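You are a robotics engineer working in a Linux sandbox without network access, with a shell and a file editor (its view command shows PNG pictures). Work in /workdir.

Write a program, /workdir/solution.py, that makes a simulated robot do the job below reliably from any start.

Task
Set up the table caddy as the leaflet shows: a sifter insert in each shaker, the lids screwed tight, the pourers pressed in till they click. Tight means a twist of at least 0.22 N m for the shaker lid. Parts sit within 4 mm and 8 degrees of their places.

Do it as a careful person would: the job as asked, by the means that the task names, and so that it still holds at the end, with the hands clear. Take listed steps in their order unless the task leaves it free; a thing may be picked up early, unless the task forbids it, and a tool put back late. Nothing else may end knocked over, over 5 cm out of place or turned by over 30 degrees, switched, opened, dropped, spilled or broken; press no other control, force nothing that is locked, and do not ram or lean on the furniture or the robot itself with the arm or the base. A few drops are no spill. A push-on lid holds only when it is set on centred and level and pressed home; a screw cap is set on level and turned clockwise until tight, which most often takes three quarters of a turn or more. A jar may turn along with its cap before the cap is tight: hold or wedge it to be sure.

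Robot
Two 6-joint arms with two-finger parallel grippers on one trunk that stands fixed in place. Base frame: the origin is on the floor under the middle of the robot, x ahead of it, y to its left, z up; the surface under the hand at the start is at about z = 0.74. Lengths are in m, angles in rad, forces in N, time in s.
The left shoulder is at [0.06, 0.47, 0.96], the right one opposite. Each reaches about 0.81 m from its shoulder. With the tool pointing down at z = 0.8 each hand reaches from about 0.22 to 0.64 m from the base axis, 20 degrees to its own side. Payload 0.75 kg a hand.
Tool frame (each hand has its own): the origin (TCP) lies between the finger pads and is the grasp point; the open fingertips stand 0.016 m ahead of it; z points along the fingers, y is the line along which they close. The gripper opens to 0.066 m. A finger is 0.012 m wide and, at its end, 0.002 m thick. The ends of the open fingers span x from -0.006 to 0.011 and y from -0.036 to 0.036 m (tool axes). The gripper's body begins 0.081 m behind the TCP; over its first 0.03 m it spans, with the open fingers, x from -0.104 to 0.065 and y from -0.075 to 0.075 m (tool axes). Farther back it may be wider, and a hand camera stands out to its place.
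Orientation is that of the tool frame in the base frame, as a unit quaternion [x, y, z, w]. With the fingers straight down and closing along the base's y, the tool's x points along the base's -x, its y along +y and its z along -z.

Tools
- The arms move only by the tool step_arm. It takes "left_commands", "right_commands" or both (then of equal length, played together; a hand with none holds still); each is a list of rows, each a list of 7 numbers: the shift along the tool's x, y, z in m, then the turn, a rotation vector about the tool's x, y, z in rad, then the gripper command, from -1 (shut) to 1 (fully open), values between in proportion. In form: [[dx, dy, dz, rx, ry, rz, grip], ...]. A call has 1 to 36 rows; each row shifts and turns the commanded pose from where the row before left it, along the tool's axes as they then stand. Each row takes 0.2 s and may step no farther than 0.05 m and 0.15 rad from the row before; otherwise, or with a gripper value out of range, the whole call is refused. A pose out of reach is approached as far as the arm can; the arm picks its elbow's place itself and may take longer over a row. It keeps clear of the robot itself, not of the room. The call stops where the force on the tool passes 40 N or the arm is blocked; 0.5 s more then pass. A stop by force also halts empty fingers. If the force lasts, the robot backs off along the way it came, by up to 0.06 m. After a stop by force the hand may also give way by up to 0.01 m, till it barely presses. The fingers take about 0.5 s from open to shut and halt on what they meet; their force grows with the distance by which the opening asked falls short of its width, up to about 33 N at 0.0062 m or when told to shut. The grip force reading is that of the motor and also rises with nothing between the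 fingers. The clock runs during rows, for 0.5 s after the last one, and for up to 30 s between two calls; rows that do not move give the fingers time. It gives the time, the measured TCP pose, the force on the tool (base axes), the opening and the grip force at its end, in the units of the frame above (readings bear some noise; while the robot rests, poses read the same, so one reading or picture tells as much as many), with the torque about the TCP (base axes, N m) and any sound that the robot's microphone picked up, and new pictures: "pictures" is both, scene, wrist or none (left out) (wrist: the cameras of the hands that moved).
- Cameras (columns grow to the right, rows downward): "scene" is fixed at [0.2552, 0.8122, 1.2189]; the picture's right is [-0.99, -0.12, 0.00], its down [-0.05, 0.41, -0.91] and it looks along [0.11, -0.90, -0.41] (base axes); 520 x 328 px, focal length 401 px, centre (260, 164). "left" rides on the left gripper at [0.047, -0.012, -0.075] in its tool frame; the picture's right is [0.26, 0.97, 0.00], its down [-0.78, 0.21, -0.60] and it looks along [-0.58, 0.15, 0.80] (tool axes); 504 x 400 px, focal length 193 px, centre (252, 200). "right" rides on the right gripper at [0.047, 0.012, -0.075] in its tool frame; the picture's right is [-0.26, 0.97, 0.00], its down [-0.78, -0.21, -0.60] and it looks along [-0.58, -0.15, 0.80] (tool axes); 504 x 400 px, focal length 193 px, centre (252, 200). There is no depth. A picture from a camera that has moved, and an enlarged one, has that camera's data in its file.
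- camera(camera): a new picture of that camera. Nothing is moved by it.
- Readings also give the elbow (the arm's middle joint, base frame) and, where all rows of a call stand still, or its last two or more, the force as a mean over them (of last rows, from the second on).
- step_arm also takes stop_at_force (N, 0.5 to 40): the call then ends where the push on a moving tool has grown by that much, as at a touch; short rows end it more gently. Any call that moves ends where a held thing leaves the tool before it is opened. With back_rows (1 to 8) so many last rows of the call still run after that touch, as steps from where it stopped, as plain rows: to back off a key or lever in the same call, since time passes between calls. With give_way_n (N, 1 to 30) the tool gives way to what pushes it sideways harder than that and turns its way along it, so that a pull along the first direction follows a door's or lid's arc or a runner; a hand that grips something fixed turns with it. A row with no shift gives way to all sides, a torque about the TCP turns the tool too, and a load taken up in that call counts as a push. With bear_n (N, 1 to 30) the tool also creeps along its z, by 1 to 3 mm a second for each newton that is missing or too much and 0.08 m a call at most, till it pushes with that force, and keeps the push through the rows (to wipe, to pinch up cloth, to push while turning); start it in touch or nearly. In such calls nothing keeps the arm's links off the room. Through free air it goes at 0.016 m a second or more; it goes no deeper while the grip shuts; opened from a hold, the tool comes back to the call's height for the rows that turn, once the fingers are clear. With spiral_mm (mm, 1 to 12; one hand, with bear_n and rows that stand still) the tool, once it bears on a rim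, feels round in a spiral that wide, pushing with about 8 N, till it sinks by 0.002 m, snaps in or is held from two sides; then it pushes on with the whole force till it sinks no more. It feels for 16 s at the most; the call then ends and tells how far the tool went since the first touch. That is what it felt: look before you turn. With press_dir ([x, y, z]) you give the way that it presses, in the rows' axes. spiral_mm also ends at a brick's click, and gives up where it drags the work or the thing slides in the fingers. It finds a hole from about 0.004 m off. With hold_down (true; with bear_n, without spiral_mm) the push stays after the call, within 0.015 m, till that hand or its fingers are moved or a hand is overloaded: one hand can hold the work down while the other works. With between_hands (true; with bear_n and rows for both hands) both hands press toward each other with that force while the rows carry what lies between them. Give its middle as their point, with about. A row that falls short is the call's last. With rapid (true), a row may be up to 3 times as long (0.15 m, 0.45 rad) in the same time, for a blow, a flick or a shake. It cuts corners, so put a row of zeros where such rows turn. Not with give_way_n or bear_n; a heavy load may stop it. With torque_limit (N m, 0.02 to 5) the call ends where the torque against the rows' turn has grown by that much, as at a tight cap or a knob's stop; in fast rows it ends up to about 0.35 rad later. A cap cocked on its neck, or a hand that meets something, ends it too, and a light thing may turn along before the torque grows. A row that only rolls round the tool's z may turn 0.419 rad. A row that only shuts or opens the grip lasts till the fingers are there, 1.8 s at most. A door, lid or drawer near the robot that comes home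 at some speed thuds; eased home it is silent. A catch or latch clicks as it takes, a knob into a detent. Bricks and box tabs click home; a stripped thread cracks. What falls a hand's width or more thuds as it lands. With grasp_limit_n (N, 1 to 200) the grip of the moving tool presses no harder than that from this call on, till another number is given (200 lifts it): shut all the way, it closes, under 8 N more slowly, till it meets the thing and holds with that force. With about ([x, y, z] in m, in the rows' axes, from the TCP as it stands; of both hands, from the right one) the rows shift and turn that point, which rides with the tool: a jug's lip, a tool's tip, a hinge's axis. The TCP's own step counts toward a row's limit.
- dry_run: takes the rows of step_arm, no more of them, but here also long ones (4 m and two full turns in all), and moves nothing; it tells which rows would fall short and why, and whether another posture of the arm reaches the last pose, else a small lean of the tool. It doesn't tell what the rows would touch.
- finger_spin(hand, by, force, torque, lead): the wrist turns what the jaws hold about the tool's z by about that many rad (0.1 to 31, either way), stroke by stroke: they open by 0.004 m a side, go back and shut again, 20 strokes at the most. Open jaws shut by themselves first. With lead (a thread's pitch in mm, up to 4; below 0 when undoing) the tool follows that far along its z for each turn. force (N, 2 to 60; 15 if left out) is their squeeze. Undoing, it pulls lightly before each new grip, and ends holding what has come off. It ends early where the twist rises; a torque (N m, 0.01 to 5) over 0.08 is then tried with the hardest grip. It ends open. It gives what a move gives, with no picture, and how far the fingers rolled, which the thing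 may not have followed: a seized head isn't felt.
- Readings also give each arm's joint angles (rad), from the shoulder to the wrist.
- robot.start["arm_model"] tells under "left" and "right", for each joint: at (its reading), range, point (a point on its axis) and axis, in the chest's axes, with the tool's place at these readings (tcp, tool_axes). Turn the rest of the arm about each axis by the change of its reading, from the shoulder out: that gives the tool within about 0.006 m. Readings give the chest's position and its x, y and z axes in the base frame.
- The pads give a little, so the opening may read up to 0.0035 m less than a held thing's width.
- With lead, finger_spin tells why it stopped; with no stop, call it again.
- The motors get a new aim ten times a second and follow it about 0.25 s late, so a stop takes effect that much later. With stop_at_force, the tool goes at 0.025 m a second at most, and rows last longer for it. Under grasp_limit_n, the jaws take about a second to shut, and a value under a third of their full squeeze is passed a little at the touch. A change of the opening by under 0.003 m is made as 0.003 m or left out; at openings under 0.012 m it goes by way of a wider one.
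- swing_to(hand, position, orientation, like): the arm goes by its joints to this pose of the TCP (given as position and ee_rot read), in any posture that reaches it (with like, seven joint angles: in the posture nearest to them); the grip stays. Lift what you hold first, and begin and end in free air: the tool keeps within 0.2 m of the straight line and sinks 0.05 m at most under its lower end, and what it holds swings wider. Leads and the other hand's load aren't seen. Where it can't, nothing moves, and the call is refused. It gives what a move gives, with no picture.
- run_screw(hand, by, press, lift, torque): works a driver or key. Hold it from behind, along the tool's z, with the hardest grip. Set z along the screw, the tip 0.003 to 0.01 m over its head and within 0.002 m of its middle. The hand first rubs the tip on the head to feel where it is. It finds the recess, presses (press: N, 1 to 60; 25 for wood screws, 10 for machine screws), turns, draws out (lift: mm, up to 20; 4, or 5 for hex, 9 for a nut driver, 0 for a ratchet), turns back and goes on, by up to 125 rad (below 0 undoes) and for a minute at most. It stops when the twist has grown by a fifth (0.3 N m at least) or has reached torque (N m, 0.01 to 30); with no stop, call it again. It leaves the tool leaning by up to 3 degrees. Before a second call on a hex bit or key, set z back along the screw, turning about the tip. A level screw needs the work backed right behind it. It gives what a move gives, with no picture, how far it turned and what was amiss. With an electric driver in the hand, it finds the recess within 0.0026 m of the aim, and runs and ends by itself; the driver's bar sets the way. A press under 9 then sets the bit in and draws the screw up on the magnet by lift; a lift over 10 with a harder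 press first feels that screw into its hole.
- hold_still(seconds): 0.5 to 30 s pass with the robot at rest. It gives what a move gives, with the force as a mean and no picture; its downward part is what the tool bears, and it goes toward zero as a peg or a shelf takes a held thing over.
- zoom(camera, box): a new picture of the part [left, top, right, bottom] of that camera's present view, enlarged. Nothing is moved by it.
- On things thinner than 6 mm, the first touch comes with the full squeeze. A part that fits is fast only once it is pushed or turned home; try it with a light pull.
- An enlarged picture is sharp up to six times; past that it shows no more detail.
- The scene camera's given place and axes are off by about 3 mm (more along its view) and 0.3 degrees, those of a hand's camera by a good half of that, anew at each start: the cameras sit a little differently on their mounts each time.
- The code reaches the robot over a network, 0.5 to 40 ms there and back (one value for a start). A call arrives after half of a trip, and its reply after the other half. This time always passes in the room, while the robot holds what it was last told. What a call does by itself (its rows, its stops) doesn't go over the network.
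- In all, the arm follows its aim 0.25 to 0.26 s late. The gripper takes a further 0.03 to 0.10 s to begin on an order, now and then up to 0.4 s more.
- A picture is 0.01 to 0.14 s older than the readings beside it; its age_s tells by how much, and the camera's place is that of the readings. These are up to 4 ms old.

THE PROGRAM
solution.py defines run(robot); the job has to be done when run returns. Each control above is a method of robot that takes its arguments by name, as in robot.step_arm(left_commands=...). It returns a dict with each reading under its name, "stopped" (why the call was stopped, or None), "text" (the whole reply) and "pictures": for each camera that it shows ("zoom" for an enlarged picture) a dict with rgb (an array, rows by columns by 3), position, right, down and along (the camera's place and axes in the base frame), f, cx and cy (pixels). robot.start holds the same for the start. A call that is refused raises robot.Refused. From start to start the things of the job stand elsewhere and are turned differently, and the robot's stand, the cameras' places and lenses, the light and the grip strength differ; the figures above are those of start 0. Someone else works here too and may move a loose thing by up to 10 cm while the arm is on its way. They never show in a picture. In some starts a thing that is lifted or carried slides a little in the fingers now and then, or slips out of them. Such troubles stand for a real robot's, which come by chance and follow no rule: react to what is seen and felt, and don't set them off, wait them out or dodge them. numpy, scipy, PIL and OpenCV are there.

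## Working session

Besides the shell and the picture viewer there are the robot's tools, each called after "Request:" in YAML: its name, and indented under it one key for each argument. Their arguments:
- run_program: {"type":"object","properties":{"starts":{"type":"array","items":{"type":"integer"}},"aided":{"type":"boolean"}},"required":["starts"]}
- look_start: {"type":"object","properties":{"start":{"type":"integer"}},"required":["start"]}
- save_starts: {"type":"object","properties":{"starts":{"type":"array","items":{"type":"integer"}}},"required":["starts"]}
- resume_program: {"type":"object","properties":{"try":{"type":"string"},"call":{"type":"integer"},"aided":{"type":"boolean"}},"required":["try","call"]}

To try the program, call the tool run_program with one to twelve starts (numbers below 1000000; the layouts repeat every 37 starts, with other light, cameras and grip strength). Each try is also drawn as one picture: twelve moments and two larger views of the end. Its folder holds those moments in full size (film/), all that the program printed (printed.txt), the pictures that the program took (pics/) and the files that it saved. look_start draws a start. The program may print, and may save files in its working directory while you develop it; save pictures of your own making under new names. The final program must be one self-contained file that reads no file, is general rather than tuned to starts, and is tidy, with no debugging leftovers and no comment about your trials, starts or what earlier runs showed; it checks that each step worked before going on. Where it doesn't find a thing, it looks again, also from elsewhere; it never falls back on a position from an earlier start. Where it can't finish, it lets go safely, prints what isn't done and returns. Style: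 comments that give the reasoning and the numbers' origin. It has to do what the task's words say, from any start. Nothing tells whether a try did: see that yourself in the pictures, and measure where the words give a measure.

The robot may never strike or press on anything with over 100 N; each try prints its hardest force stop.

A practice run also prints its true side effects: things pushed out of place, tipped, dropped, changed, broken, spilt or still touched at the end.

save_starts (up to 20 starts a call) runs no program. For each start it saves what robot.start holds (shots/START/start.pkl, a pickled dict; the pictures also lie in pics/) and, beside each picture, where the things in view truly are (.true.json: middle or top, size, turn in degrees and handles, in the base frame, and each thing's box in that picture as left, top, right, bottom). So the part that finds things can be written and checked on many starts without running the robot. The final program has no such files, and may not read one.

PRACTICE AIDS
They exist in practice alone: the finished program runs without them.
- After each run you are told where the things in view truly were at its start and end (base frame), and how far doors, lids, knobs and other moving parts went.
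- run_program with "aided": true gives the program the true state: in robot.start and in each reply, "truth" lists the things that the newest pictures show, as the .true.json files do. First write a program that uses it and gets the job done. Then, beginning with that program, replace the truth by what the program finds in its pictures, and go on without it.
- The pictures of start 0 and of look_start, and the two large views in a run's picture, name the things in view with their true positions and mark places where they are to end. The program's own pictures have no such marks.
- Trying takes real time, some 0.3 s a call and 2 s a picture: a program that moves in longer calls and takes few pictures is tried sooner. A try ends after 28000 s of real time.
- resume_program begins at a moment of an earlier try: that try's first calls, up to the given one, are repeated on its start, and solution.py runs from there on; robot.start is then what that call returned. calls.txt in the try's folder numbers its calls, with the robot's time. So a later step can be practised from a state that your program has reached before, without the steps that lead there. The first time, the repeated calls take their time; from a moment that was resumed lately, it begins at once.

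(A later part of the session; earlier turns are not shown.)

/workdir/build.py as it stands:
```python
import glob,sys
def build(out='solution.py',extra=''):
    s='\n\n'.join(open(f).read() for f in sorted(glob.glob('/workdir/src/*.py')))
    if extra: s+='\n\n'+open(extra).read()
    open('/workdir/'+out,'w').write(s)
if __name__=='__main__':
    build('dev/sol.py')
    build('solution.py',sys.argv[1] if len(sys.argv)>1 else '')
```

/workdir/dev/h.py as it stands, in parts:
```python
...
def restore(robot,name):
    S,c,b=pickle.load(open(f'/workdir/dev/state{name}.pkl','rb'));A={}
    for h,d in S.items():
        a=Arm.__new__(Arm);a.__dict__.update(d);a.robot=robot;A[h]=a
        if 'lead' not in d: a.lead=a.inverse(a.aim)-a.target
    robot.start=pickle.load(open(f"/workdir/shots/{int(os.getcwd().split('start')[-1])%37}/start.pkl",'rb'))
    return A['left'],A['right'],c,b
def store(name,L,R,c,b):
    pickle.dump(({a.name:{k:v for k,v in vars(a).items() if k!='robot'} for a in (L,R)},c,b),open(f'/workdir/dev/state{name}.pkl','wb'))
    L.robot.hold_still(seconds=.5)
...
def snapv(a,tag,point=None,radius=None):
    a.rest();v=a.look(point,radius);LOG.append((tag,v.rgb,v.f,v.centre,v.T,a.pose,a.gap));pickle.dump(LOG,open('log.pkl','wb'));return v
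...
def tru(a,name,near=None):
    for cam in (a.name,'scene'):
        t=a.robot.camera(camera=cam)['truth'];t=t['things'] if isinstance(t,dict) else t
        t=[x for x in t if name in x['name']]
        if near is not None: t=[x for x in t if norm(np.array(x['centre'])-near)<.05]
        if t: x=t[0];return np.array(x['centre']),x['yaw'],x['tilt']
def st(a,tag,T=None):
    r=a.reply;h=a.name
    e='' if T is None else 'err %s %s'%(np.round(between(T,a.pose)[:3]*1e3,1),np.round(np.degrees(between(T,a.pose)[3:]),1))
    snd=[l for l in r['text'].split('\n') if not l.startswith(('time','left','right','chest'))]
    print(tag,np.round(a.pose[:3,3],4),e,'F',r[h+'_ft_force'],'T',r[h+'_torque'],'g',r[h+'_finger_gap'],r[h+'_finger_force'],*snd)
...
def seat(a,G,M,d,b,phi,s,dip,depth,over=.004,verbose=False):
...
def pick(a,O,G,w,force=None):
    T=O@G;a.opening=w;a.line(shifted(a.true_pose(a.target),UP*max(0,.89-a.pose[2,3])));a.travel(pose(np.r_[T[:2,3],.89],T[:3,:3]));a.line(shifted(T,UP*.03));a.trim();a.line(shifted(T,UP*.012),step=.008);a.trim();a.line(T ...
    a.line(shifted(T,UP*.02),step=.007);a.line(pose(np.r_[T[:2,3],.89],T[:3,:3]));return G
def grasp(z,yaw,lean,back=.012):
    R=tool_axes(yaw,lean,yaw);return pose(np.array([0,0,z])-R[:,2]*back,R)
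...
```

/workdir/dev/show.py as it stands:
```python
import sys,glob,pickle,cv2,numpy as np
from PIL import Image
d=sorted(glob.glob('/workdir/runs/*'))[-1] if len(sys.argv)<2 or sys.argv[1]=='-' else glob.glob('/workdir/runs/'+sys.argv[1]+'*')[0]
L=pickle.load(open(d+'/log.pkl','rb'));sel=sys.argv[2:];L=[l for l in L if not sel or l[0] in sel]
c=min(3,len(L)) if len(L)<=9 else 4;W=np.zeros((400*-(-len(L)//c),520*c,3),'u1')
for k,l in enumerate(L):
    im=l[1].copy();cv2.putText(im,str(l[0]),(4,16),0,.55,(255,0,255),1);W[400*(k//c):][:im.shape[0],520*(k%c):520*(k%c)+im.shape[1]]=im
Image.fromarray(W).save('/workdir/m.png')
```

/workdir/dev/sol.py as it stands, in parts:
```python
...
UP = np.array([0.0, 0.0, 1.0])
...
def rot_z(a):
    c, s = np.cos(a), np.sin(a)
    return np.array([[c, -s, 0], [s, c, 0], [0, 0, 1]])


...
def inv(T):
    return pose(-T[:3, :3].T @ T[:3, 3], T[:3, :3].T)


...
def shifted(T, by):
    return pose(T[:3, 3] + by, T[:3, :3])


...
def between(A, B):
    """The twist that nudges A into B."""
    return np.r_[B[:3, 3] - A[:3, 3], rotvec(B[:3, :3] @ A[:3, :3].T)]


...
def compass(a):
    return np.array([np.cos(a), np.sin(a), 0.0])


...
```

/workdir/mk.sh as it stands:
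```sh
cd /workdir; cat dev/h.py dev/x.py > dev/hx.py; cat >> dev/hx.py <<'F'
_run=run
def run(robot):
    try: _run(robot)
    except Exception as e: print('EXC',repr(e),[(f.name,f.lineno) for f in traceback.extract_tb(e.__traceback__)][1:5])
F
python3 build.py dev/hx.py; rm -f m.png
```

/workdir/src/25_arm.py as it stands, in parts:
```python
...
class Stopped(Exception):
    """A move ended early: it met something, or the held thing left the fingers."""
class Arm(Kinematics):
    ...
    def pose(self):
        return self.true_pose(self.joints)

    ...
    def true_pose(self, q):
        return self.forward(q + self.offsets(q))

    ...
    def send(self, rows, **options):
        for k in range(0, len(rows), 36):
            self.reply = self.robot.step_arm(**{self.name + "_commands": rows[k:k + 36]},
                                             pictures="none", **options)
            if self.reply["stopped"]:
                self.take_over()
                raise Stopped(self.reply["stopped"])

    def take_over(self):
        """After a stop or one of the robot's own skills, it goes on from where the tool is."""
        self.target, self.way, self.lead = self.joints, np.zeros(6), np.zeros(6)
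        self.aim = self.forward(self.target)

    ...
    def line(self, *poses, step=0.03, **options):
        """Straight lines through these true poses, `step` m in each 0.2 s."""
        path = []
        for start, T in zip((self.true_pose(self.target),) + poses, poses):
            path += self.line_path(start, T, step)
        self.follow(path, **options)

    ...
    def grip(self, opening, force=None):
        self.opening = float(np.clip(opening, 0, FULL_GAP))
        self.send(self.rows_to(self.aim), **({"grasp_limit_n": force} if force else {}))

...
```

Request:
resume_program:
  try: "022_start5"
  call: 148
  aided: true

```text
start 5: the program ran to its end; ended at 171 s after 10 calls; force stops 0; side effects: caddy lid0 is still touched; picture: runs/023_start5/film.png
truly, at the start (base frame, m): wooden caddy block middle [0.475, -0.12, 0.768], turned -90.0 degrees; chilli flakes shaker middle [0.545, 0.207, 0.793], turned -90.0 degrees; sifter insert middle [0.397, 0.196, 0.76], turned -77.0 degrees; oregano shaker middle [0.533, 0.068, 0.793], turned 95.0 degrees; sifter insert middle [0.465, 0.071, 0.76], turned -90.0 degrees; hard cheese shaker middle [0.545, 0.275, 0.793], turned -90.0 degrees; sifter insert middle [0.363, 0.272, 0.76], turned 127.0 degrees; salt shaker middle [0.57, 0.141, 0.793], turned 177.0 degrees; sifter insert middle [0.465, 0.139, 0.76], turned -90.0 degrees; olive oil cruet middle [0.298, -0.383, 0.815], turned -46.0 degrees; chilli oil cruet middle [0.589, -0.546, 0.815], turned 162.0 degrees; vinegar cruet middle [0.288, -0.504, 0.815], turned 82.0 degrees; toothpick pot middle [0.321, -0.304, 0.785], turned -113.0 degrees; table card middle [0.453, -0.45, 0.808], turned -90.0 degrees; shaker lid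 middle [0.32, 0.023, 0.764], turned -127.0 degrees; shaker lid middle [0.277, -0.063, 0.761], turned 166.0 degrees
truly, at the end (base frame, m): wooden caddy block middle [0.474, -0.118, 0.768], turned -90.0 degrees; chilli flakes shaker middle [0.545, 0.207, 0.793], turned -90.0 degrees; sifter insert middle [0.397, 0.196, 0.76], turned -77.0 degrees; oregano shaker middle [0.431, -0.083, 0.801], turned 90.0 degrees; sifter insert middle [0.431, -0.083, 0.839], turned -90.0 degrees; hard cheese shaker middle [0.545, 0.275, 0.793], turned -90.0 degrees; sifter insert middle [0.363, 0.272, 0.76], turned 126.0 degrees; salt shaker middle [0.57, 0.141, 0.793], turned 177.0 degrees; sifter insert middle [0.465, 0.139, 0.76], turned -90.0 degrees; olive oil cruet middle [0.298, -0.383, 0.815], turned -46.0 degrees; chilli oil cruet middle [0.589, -0.546, 0.815], turned 161.0 degrees; vinegar cruet middle [0.288, -0.504, 0.815], turned 82.0 degrees; toothpick pot middle [0.321, -0.304, 0.785], turned -113.0 degrees; table card middle [0.453, -0.45, 0.808], turned -90.0 degrees; shaker lid middle [0.368, -0.032, 0.934], turned -128.0 degrees; shaker lid middle [0.277, -0.063, 0.761], turned 166.0 degrees
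at [0.3128 0.0261 0.7768] err [-1.5  0.2 -0.5] [-0.1  0.1 -0.2] F [-1.7, 1.0, 4.9] T [0.3, 0.02, -0.02] g 0.0638 0.2
grip [0.3127 0.0261 0.7765]  F [-1.9, 3.6, 5.1] T [-0.22, -0.02, 0.1] g 0.0445 24.3
[-1.0318  0.4843  1.7083  3.0928  0.2685 -3.0973] [ 0.2972 -0.2209  0.8677]
TEXT left hand out of reach, approached as far as the arm can: row 4 (row 4: the arm can't take that pose from this posture; short by 0.006 m and 0.035 rad) ['stopped', 'text', 'time', 'truth', 'pictures']
show [ 0.3564 -0.0232  0.9269] err [-31.7  40.6 -35.6] [15.5 10.1 -0.1] F [-3.8, 8.1, 2.8] T [0.3, 0.04, 0.05] g 0.0445 24.4
x [ 0.3586 -0.026   0.9436] err [-29.5  37.9 -18.9] [14.2  9.6  0.5] F [1.8, -2.1, -4.1] T [-0.09, 0.05, 0.01] g 0.0445 23.8
```

```bash
cd /workdir && python3 - <<'E'
p='/workdir/src/25_arm.py';s=open(p).read()
s=s.replace('''            if self.reply["stopped"]:
                self.take_over()
                raise Stopped(self.reply["stopped"])''','''            if self.reply["stopped"] or "out of reach" in self.reply["text"]:
                self.take_over()
                raise Stopped(self.reply["stopped"] or "out of reach")''')
open(p,'w').write(s)
E
cat > dev/x.py <<'E'
def run(robot):
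    L,R,c,b=restore(robot,'5c');off=np.r_[c[:2,3]-[.475,-.12],0];d=compass(-1+np.pi)
    O=pose(np.array([.32,.023,.754])+off+[.001,0,0]);G=pick(L,O,grasp(.013,-1.0,.55),.064)
    s=tru(L,'oregano')[0];M=pose(s+off+[0,0,.039+.0056]);L.line(shifted(M,UP*.03)@G)
    print(tru(L,'lid',M[:3,3])[0]-s)
    M2=seat(L,G,M,d,.020,.12,-.002,.002,.014,.0015);st(L,'on');snapv(L,'on',M[:3,3],.04);snapv(R,'onR',M[:3,3],.04);print(tru(L,'lid',M[:3,3]))
    pickle.dump((G,M2),open('/workdir/dev/tmp3.pkl','wb'));store('5e',L,R,c,b)
    L.grip(.056);print(tru(L,'lid',M[:3,3]));snapv(R,'free',M[:3,3],.04)
    C=pose(M2[:3,3]*[1,1,0]+UP*(L.pose@inv(G))[2,3])
    for k in range(7):
        L.line(*[C@pose(R=rot_z(a))@G for a in (np.linspace(-.5,.5,9) if k else np.linspace(0,.5,5))]);L.grip(0,15);tq=[]
        for j in range(2):
            L.line(*[C@pose(R=rot_z(a))@G for a in np.linspace(.5,0,6)[1:]-.5*j]);tq+=[L.reply['left_torque'][2],round(np.degrees(between(L.true_pose(L.target),L.pose)[5]),1)]
        L.grip(.056);print(k,tq,*tru(L,'lid',M[:3,3]),tru(L,'oregano')[1],tru(L,'caddy')[:2])
    snapv(R,'end',M[:3,3],.04)
E
sh mk.sh
```

```text
(no output)
```

Request:
resume_program:
  try: "022_start5"
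  call: 148
  aided: true

```text
start 5: the program ran to its end; ended at 241 s after 85 calls; force stops 0; side effects: none; picture: runs/024_start5/film.png
truly, at the start (base frame, m): wooden caddy block middle [0.475, -0.12, 0.768], turned -90.0 degrees; chilli flakes shaker middle [0.545, 0.207, 0.793], turned -90.0 degrees; sifter insert middle [0.397, 0.196, 0.76], turned -77.0 degrees; oregano shaker middle [0.533, 0.068, 0.793], turned 95.0 degrees; sifter insert middle [0.465, 0.071, 0.76], turned -90.0 degrees; hard cheese shaker middle [0.545, 0.275, 0.793], turned -90.0 degrees; sifter insert middle [0.363, 0.272, 0.76], turned 127.0 degrees; salt shaker middle [0.57, 0.141, 0.793], turned 177.0 degrees; sifter insert middle [0.465, 0.139, 0.76], turned -90.0 degrees; olive oil cruet middle [0.298, -0.383, 0.815], turned -46.0 degrees; chilli oil cruet middle [0.589, -0.546, 0.815], turned 162.0 degrees; vinegar cruet middle [0.288, -0.504, 0.815], turned 82.0 degrees; toothpick pot middle [0.321, -0.304, 0.785], turned -113.0 degrees; table card middle [0.453, -0.45, 0.808], turned -90.0 degrees; shaker lid middle [0.32, 0.023, 0.764], turned -127.0 degrees; shaker lid middle [0.277, -0.063, 0.761], turned 166.0 degrees
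truly, at the end (base frame, m): wooden caddy block middle [0.474, -0.118, 0.768], turned -90.0 degrees; chilli flakes shaker middle [0.545, 0.207, 0.793], turned -90.0 degrees; sifter insert middle [0.397, 0.196, 0.76], turned -77.0 degrees; oregano shaker middle [0.432, -0.083, 0.801], turned 87.0 degrees; hard cheese shaker middle [0.545, 0.275, 0.793], turned -90.0 degrees; sifter insert middle [0.363, 0.272, 0.76], turned 126.0 degrees; salt shaker middle [0.57, 0.141, 0.793], turned 177.0 degrees; olive oil cruet middle [0.298, -0.383, 0.815], turned -46.0 degrees; chilli oil cruet middle [0.589, -0.546, 0.815], turned 161.0 degrees; vinegar cruet middle [0.288, -0.504, 0.815], turned 81.0 degrees; toothpick pot middle [0.321, -0.304, 0.785], turned -113.0 degrees; table card middle [0.452, -0.45, 0.808], turned -90.0 degrees; shaker lid middle [0.432, -0.083, 0.842], turned -162.0 degrees; shaker lid middle [0.277, -0.063, 0.761], turned 167.0 degrees; shaker lid middle [0.286, 0.246, 0.764], turned 72.0 degrees; shaker lid middle [0.616, 0.276, 0.759], turned 25.0 degrees
at [0.3141 0.0264 0.7772] err [-0.2  0.4 -0.1] [ 0.   0.1 -0.1] F [-0.3, 0.6, 5.3] T [0.25, 0.11, 0.1] g 0.0638 0.2
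grip [0.3154 0.0258 0.7772]  F [0.0, 1.5, 4.9] T [-0.06, 0.08, 0.07] g 0.0445 24.4
[0.002 0.003 0.082]
[ 0.2  0.3 -0.3] [-0.2 -0.1 -2.1] [-0.1  0.4 -6.5] [ 0.6 -2.4 -7.1] 10.1
on [ 0.426  -0.0822  0.8615]  F [3.9, -7.3, 10.1] T [0.25, 0.3, -0.04] g 0.0445 24.0
(array([ 0.434, -0.085,  0.85 ]), -127.0, 2)
(array([ 0.432, -0.083,  0.845]), -127.0, 0)
0 [-0.02, np.float64(-0.0), 0.12, np.float64(0.2)] [ 0.432 -0.083  0.844] 175.0 0 87.0 (array([ 0.474, -0.118,  0.768]), -90.0)
1 [0.05, np.float64(-0.4), 0.11, np.float64(0.1)] [ 0.432 -0.083  0.844] 119.0 0 88.0 (array([ 0.474, -0.118,  0.768]), -90.0)
2 [-0.03, np.float64(-0.3), 0.18, np.float64(-0.3)] [ 0.432 -0.083  0.844] 63.0 0 88.0 (array([ 0.474, -0.118,  0.768]), -90.0)
3 [0.03, np.float64(-0.2), 0.08, np.float64(-0.0)] [ 0.432 -0.083  0.843] 7.0 0 87.0 (array([ 0.474, -0.118,  0.768]), -90.0)
4 [0.04, np.float64(-0.1), 0.12, np.float64(0.1)] [ 0.432 -0.083  0.843] -50.0 0 88.0 (array([ 0.474, -0.118,  0.768]), -90.0)
5 [-0.02, np.float64(-0.1), 0.07, np.float64(-0.1)] [ 0.432 -0.083  0.842] -106.0 0 88.0 (array([ 0.474, -0.118,  0.768]), -90.0)
6 [0.02, np.float64(-0.4), 0.09, np.float64(-0.1)] [ 0.432 -0.083  0.842] -162.0 0 87.0 (array([ 0.474, -0.118,  0.768]), -90.0)
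```

```bash
cd /workdir && python3 dev/show.py; grep hold_still runs/024_start5/calls.txt | tail -6 | xargs
```

```text
148 159.3 s hold_still 166 178.8 s hold_still 168 179.8 s hold_still 171 180.9 s hold_still 174 183.7 s hold_still 232 241.4 s hold_still
```

View /workdir/m.png

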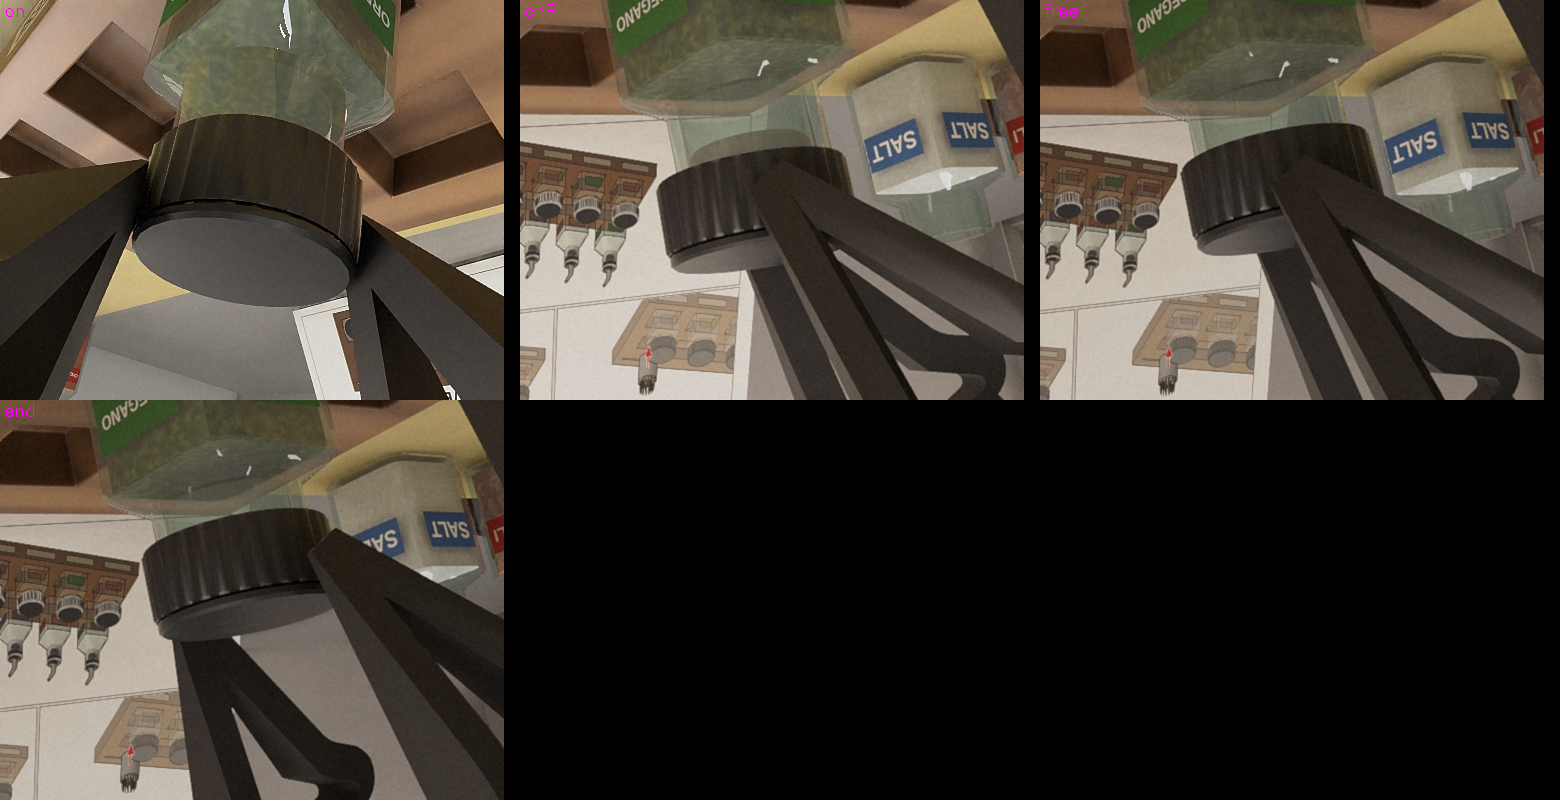

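```bash
cd /workdir; ls; wc -l src/*.py dev/*.py
```

```text
build.py
dev
lst.py
lst2.py
m.png
mk.sh
mont.py
pics
runs
shots
solution.py
src
start0
  115 src/10_geometry.py
   81 src/20_kinematics.py
  140 src/25_arm.py
  104 src/30_views.py
  165 src/40_calibration.py
   88 src/50_shapes.py
   23 dev/ds.py
   71 dev/fit0.py
   28 dev/fitshape.py
   67 dev/h.py
   86 dev/hx.py
   73 dev/kin.py
   17 dev/meas.py
   37 dev/reg0.py
   30 dev/reg1.py
    8 dev/show.py
  703 dev/sol.py
   16 dev/t1.py
    9 dev/tcal.py
   17 dev/vis.py
   15 dev/x.py
   19 dev/x_cal.py
   17 dev/x_fric.py
 1929 total
```

```bash
cd /workdir; cat src/10_geometry.py src/20_kinematics.py src/25_arm.py
```

```text
import itertools

import cv2
import numpy as np
from scipy.spatial.transform import Rotation

# ---------------------------------------------------------------- geometry
# A pose is a 4 x 4 matrix in the base frame. Lengths are in m, angles in rad.

UP = np.array([0.0, 0.0, 1.0])
DOWN = np.diag([-1.0, 1.0, -1.0])  # fingers down, closing along the base's y


def rot_x(a):
    c, s = np.cos(a), np.sin(a)
    return np.array([[1, 0, 0], [0, c, -s], [0, s, c]])


def rot_y(a):
    c, s = np.cos(a), np.sin(a)
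    return np.array([[c, 0, s], [0, 1, 0], [-s, 0, c]])


def rot_z(a):
    c, s = np.cos(a), np.sin(a)
    return np.array([[c, -s, 0], [s, c, 0], [0, 0, 1]])


def rot(vector):
    return cv2.Rodrigues(np.array(vector, float))[0]


def rotvec(R):
    return Rotation.from_matrix(R).as_rotvec()


def pose(p=(0, 0, 0), R=None):
    T = np.eye(4)
    T[:3, 3] = p
    if R is not None:
        T[:3, :3] = R
    return T


def inv(T):
    return pose(-T[:3, :3].T @ T[:3, 3], T[:3, :3].T)


def apply(T, points):
    return np.asarray(points) @ T[:3, :3].T + T[:3, 3]


def shifted(T, by):
    return pose(T[:3, 3] + by, T[:3, :3])


def nudged(T, twist):
    """T shifted by twist[:3] and turned about its origin by twist[3:], in base axes."""
    return pose(T[:3, 3] + twist[:3], rot(twist[3:]) @ T[:3, :3])


def between(A, B):
    """The twist that nudges A into B."""
    return np.r_[B[:3, 3] - A[:3, 3], rotvec(B[:3, :3] @ A[:3, :3].T)]


def norm(v):
    return np.linalg.norm(v, axis=-1)


def unit(v):
    return v / (norm(v)[..., None] + 1e-12)


def wrap(a, period=2 * np.pi):
    return (a + period / 2) % period - period / 2


def heading(v):
    return np.arctan2(v[1], v[0])


def compass(a):
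    return np.array([np.cos(a), np.sin(a), 0.0])


def tool_axes(yaw, lean=0.0, towards=0.0):
    """Fingers down and turned by yaw, their tips then swung by lean towards a heading."""
    return rot(compass(towards - np.pi / 2) * lean) @ rot_z(yaw) @ DOWN


def grid(*axes):
    return np.stack(np.meshgrid(*axes, indexing="ij"), -1).reshape(-1, len(axes))


def span(half, step):
    """Evenly spaced values from -half to half, zero among them."""
    n = int(round(half / step))
    return np.arange(-n, n + 1) * step


def robust_fit(residual, sigma, scale, x=None, rounds=4):
    """Gauss-Newton with Cauchy weights; the unknowns are held near zero by their sigma.

    Returns the unknowns, the last residuals and the unknowns' covariance."""
    sigma = np.asarray(sigma, float)
    u = np.zeros(len(sigma)) if x is None else x / sigma
    r = residual(u * sigma)
    J = np.array([(residual((u + 1e-3 * e) * sigma) - r) / 1e-3 for e in np.eye(len(u))]).T
    for _ in range(rounds):
        w = 1 / (scale ** 2 + r ** 2)
        H = (J.T * w) @ J + np.eye(len(u))
        u = u - np.linalg.solve(H, J.T @ (w * r) + u)
        r = residual(u * sigma)
    return u * sigma, r, np.linalg.inv(H) * np.outer(sigma, sigma)
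# ---------------------------------------------------------------- the arms' kinematics
# Link lengths as robot.start["arm_model"] gives them. The upper arm has a 0.06 m dog-leg.
UPPER_ARM, FOREARM, HAND = 0.3059, 0.3, 0.1997
DOG_LEG = np.arctan2(0.06, 0.3)
LINK_TO_TOOL = np.array([[0.0, 0, 1], [0, 1, 0], [-1, 0, 0]])
# Joint ranges with a margin; the elbow also stays 0.2 rad short of a straight arm.
JOINT_LOW = np.array([-1.6, -1.0, DOG_LEG + 0.2, -2.2, 0.12, -2.95])
JOINT_HIGH = np.array([1.6, 1.17, 2.6, 2.2, 2.1, 2.95])


class Kinematics:
    """One arm. Joints: shoulder yaw and pitch, elbow, forearm roll, wrist pitch, wrist roll.

    The true joints are the read ones plus constant offsets and a sag that grows with the
    reach. These, and how the camera sits on its mount, are in `errors` once calibrated."""

    # How large each error may be: six offsets, two sags, the camera's shift and turn.
    SIGMA = np.array([0.02, 0.012, 0.012, 0.05, 0.03, 0.04, 0.01, 0.01] + [0.002] * 3 + [0.003] * 3)

    def __init__(self, name, start):
        self.name = name
        self.side = -1 if name == "left" else 1  # the left arm is the right one mirrored
        self.shoulder = np.array(start["arm_model"][name]["point"][1]) + start["chest position"]
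        self.errors = np.zeros(len(self.SIGMA))
        self.mount = inv(self.read_pose(start)) @ camera_pose(start["pictures"][name])

    def read_pose(self, reply):
        R = Rotation.from_quat(reply[self.name + "_ee_rot"]).as_matrix()
        return pose(reply[self.name + "_position"], R)

    def read_joints(self, reply):
        a, s = reply[self.name + "_joint angles"], self.side
        return np.array([s * a[0], a[1], a[3], s * a[4], a[5], s * a[6]])

    def links(self, q):
        """The elbow, the wrist and the tool's pose."""
        yaw, rise = rot_z(q[0]), np.pi / 2 - DOG_LEG - q[1]
        forearm = yaw @ rot_y(q[1] + q[2] - np.pi / 2)
        elbow = self.shoulder + yaw @ [UPPER_ARM * np.cos(rise), 0, UPPER_ARM * np.sin(rise)]
        wrist = elbow + FOREARM * forearm[:, 0]
        R = forearm @ rot_x(q[3]) @ rot_y(q[4]) @ rot_x(q[5]) @ LINK_TO_TOOL
        return elbow, wrist, pose(wrist + HAND * R[:, 2], R)

    def forward(self, q):
        return self.links(q)[2]

    def inverse(self, T):
        """Elbow-up joints for poses (..., 4, 4); NaN where the wrist is out of reach."""
        R = T[..., :3, :3]
        w = T[..., :3, 3] - HAND * R[..., 2] - self.shoulder
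        c = ((w ** 2).sum(-1) - UPPER_ARM ** 2 - FOREARM ** 2) / (2 * UPPER_ARM * FOREARM)
        bend = np.arccos(np.where(abs(c) < 1, c, np.nan))
        yaw = np.arctan2(w[..., 1], w[..., 0])
        rise = np.arctan2(w[..., 2], np.hypot(w[..., 0], w[..., 1])) + np.arctan2(
            FOREARM * np.sin(bend), UPPER_ARM + FOREARM * np.cos(bend))
        dip = bend - rise
        x = np.stack([np.cos(yaw) * np.cos(dip), np.sin(yaw) * np.cos(dip), -np.sin(dip)], -1)
        y = np.stack([-np.sin(yaw), np.cos(yaw), 0 * yaw], -1)
        M = np.stack([x, y, np.cross(x, y)], -2) @ R @ LINK_TO_TOOL.T
        return np.stack([yaw, np.pi / 2 - DOG_LEG - rise, bend + DOG_LEG,
                         np.arctan2(M[..., 1, 0], -M[..., 2, 0]),
                         np.arccos(np.clip(M[..., 0, 0], -1, 1)),
                         np.arctan2(M[..., 0, 1], M[..., 0, 2])], -1)

    def offsets(self, q, errors=None):
        e = self.errors if errors is None else errors
        upper, fore = np.sin(q[1] + DOG_LEG), np.sin(q[1] + q[2])  # the links' lever arms
        return e[:6] + [0, e[6] * (upper + fore - 1.5), e[7] * (fore - 1), 0, 0, 0]

    def correction(self, q, errors=None):
        """What turns a pose read at the joints q into the true one."""
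        return self.forward(q + self.offsets(q, errors)) @ inv(self.forward(q))

    def remount(self, errors=None):
        """The true camera in the frame of the given one."""
        e = self.errors if errors is None else errors
        return pose(e[8:11], rot(e[11:14]))

    def reaches(self, T):
        q = self.inverse(T) - self.errors[:6]
        return ((q > JOINT_LOW) & (q < JOINT_HIGH)).all(-1)
# ---------------------------------------------------------------- moving an arm
FULL_GAP = 0.066
# A soft joint rests BIAS short of its aim from gravity, and BAND more from friction in the
# way that it last moved (rad, found by stepping each joint to and fro).
BIAS = np.array([0.0, -0.017, -0.006, 0.0, -0.002, 0.0])
BAND = np.array([0.002, 0.012, 0.005, 0.003, 0.003, 0.002])


class Stopped(Exception):
    """A move ended early: it met something, or the held thing left the fingers."""


class Arm(Kinematics):
    """Moves one arm to true poses. It keeps track of the commanded pose, `aim`."""

    def __init__(self, robot, name):
        super().__init__(name, robot.start)
        self.robot = robot
        self.reply = robot.start
        self.aim = self.read_pose(self.reply)
        self.target = self.joints  # where the joints are meant to be
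        self.lead, self.way = BIAS.copy(), np.zeros(6)  # aim minus target, and the last way
        self.opening = FULL_GAP

    @property
    def joints(self):
        return self.inverse(self.read_pose(self.reply))

    @property
    def pose(self):
        return self.true_pose(self.joints)

    @property
    def gap(self):
        return self.reply[self.name + "_finger_gap"]

    def true_pose(self, q):
        return self.forward(q + self.offsets(q))

    def joints_for(self, T):
        q = self.inverse(T)
        return q - self.offsets(q - self.errors[:6])

    def rows_to(self, T):
        """Rows from the aim to T, split to keep within 0.05 m and 0.15 rad each."""
        start, twist = self.aim, between(self.aim, T)
        count = int(max(norm(twist[:3]) / 0.049, norm(twist[3:]) / 0.149)) + 1
        rows = []
        for k in range(1, count + 1):
            goal = nudged(start, twist * k / count)
            step = inv(self.aim) @ goal
            rows.append([*step[:3, 3].tolist(), *rotvec(step[:3, :3]).tolist(),
                         2 * float(self.opening) / FULL_GAP - 1])
            self.aim = goal
        return rows

    def send(self, rows, **options):
        for k in range(0, len(rows), 36):
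            self.reply = self.robot.step_arm(**{self.name + "_commands": rows[k:k + 36]},
                                             pictures="none", **options)
            if self.reply["stopped"] or "out of reach" in self.reply["text"]:
                self.take_over()
                raise Stopped(self.reply["stopped"] or "out of reach")

    def take_over(self):
        """After a stop or one of the robot's own skills, it goes on from where the tool is."""
        self.target, self.way, self.lead = self.joints, np.zeros(6), np.zeros(6)
        self.aim = self.forward(self.target)

    def follow(self, path, **options):
        """Goes through these joint places, leading each joint by its friction."""
        rows = []
        for q in path:
            way = np.where(abs(q - self.target) > 0.0007, np.sign(q - self.target), self.way)
            self.lead = np.where(way == self.way, self.lead, BIAS + way * BAND)
            self.target, self.way = q, way
            rows += self.rows_to(self.forward(q + self.lead))
        self.send(rows, **options)

    def line_path(self, start, T, step):
        twist = between(start, T)
        count = int(max(norm(twist[:3]) / step, norm(twist[3:]) / min(0.13, 8 * step))) + 1
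        return [self.joints_for(nudged(start, twist * k / count)) for k in range(1, count + 1)]

    def line(self, *poses, step=0.03, **options):
        """Straight lines through these true poses, `step` m in each 0.2 s."""
        path = []
        for start, T in zip((self.true_pose(self.target),) + poses, poses):
            path += self.line_path(start, T, step)
        self.follow(path, **options)

    def trim(self):
        """After a move in free air: what each joint still misses goes into its lead."""
        usual = BIAS + self.way * BAND
        self.lead = np.clip(self.lead + 0.6 * (self.target - self.joints), usual - 0.012, usual + 0.012)

    def jacobian(self, point):
        """How a point that rides with the tool shifts and turns with each joint."""
        q = self.joints
        local = inv(self.pose) @ pose(point)
        return np.array([between(self.true_pose(q) @ local, self.true_pose(q + 1e-5 * e) @ local) / 1e-5
                         for e in np.eye(6)]).T

    def grip(self, opening, force=None):
        self.opening = float(np.clip(opening, 0, FULL_GAP))
        self.send(self.rows_to(self.aim), **({"grasp_limit_n": force} if force else {}))

    def swing(self, T):
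        """To a pose in free air, by the robot's own joint move, which also fixes the aim."""
        self.target, self.way, self.lead = self.joints_for(T), np.zeros(6), BIAS.copy()
        self.aim = self.forward(self.target + self.lead)
        self.reply = self.robot.swing_to(hand=self.name, position=self.aim[:3, 3].tolist(),
                                         orientation=Rotation.from_matrix(self.aim[:3, :3]).as_quat().tolist())

    def travel(self, T):
        """Along a straight line in joint space."""
        start, goal = self.target, self.joints_for(T)
        probe = [self.forward(start + (goal - start) * k / 8) for k in range(9)]
        twists = np.array([between(a, b) for a, b in zip(probe, probe[1:])])
        count = int(8 * max(norm(twists[:, :3]).max() / 0.04, norm(twists[:, 3:]).max() / 0.135)) + 1
        self.follow([start + (goal - start) * k / count for k in range(1, count + 1)])

    def rest(self):
        """Lets the arm come to rest, since a picture is up to 0.14 s older than its readings."""
        self.reply = self.robot.hold_still(seconds=0.5)

    def look(self, point=None, radius=None):
        """A picture of this hand's camera; enlarged to a ball round a point if that is given."""
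        if point is None:
            return View(self.robot.camera(camera=self.name)["pictures"][self.name], self, self.reply)
        camera = self.pose @ self.mount @ self.remount()
        x, y, z = apply(inv(camera), point)
        lens = self.robot.start["pictures"][self.name]
        size = np.array(lens["rgb"].shape[1::-1])
        middle = lens["f"] * np.array([x, y]) / max(z, 0.02) + [lens["cx"], lens["cy"]]
        half = lens["f"] * radius * norm([x, y, z]) / max(z, 0.02) ** 2 * size / size[1]
        half = np.clip(half, size / 12, size / 2)  # six times is the most that shows more
        middle = np.clip(middle, half, size - half)
        box = np.round(np.r_[middle - half, middle + half]).astype(int).tolist()
        return View(self.robot.zoom(camera=self.name, box=box)["pictures"]["zoom"], self, self.reply)
```

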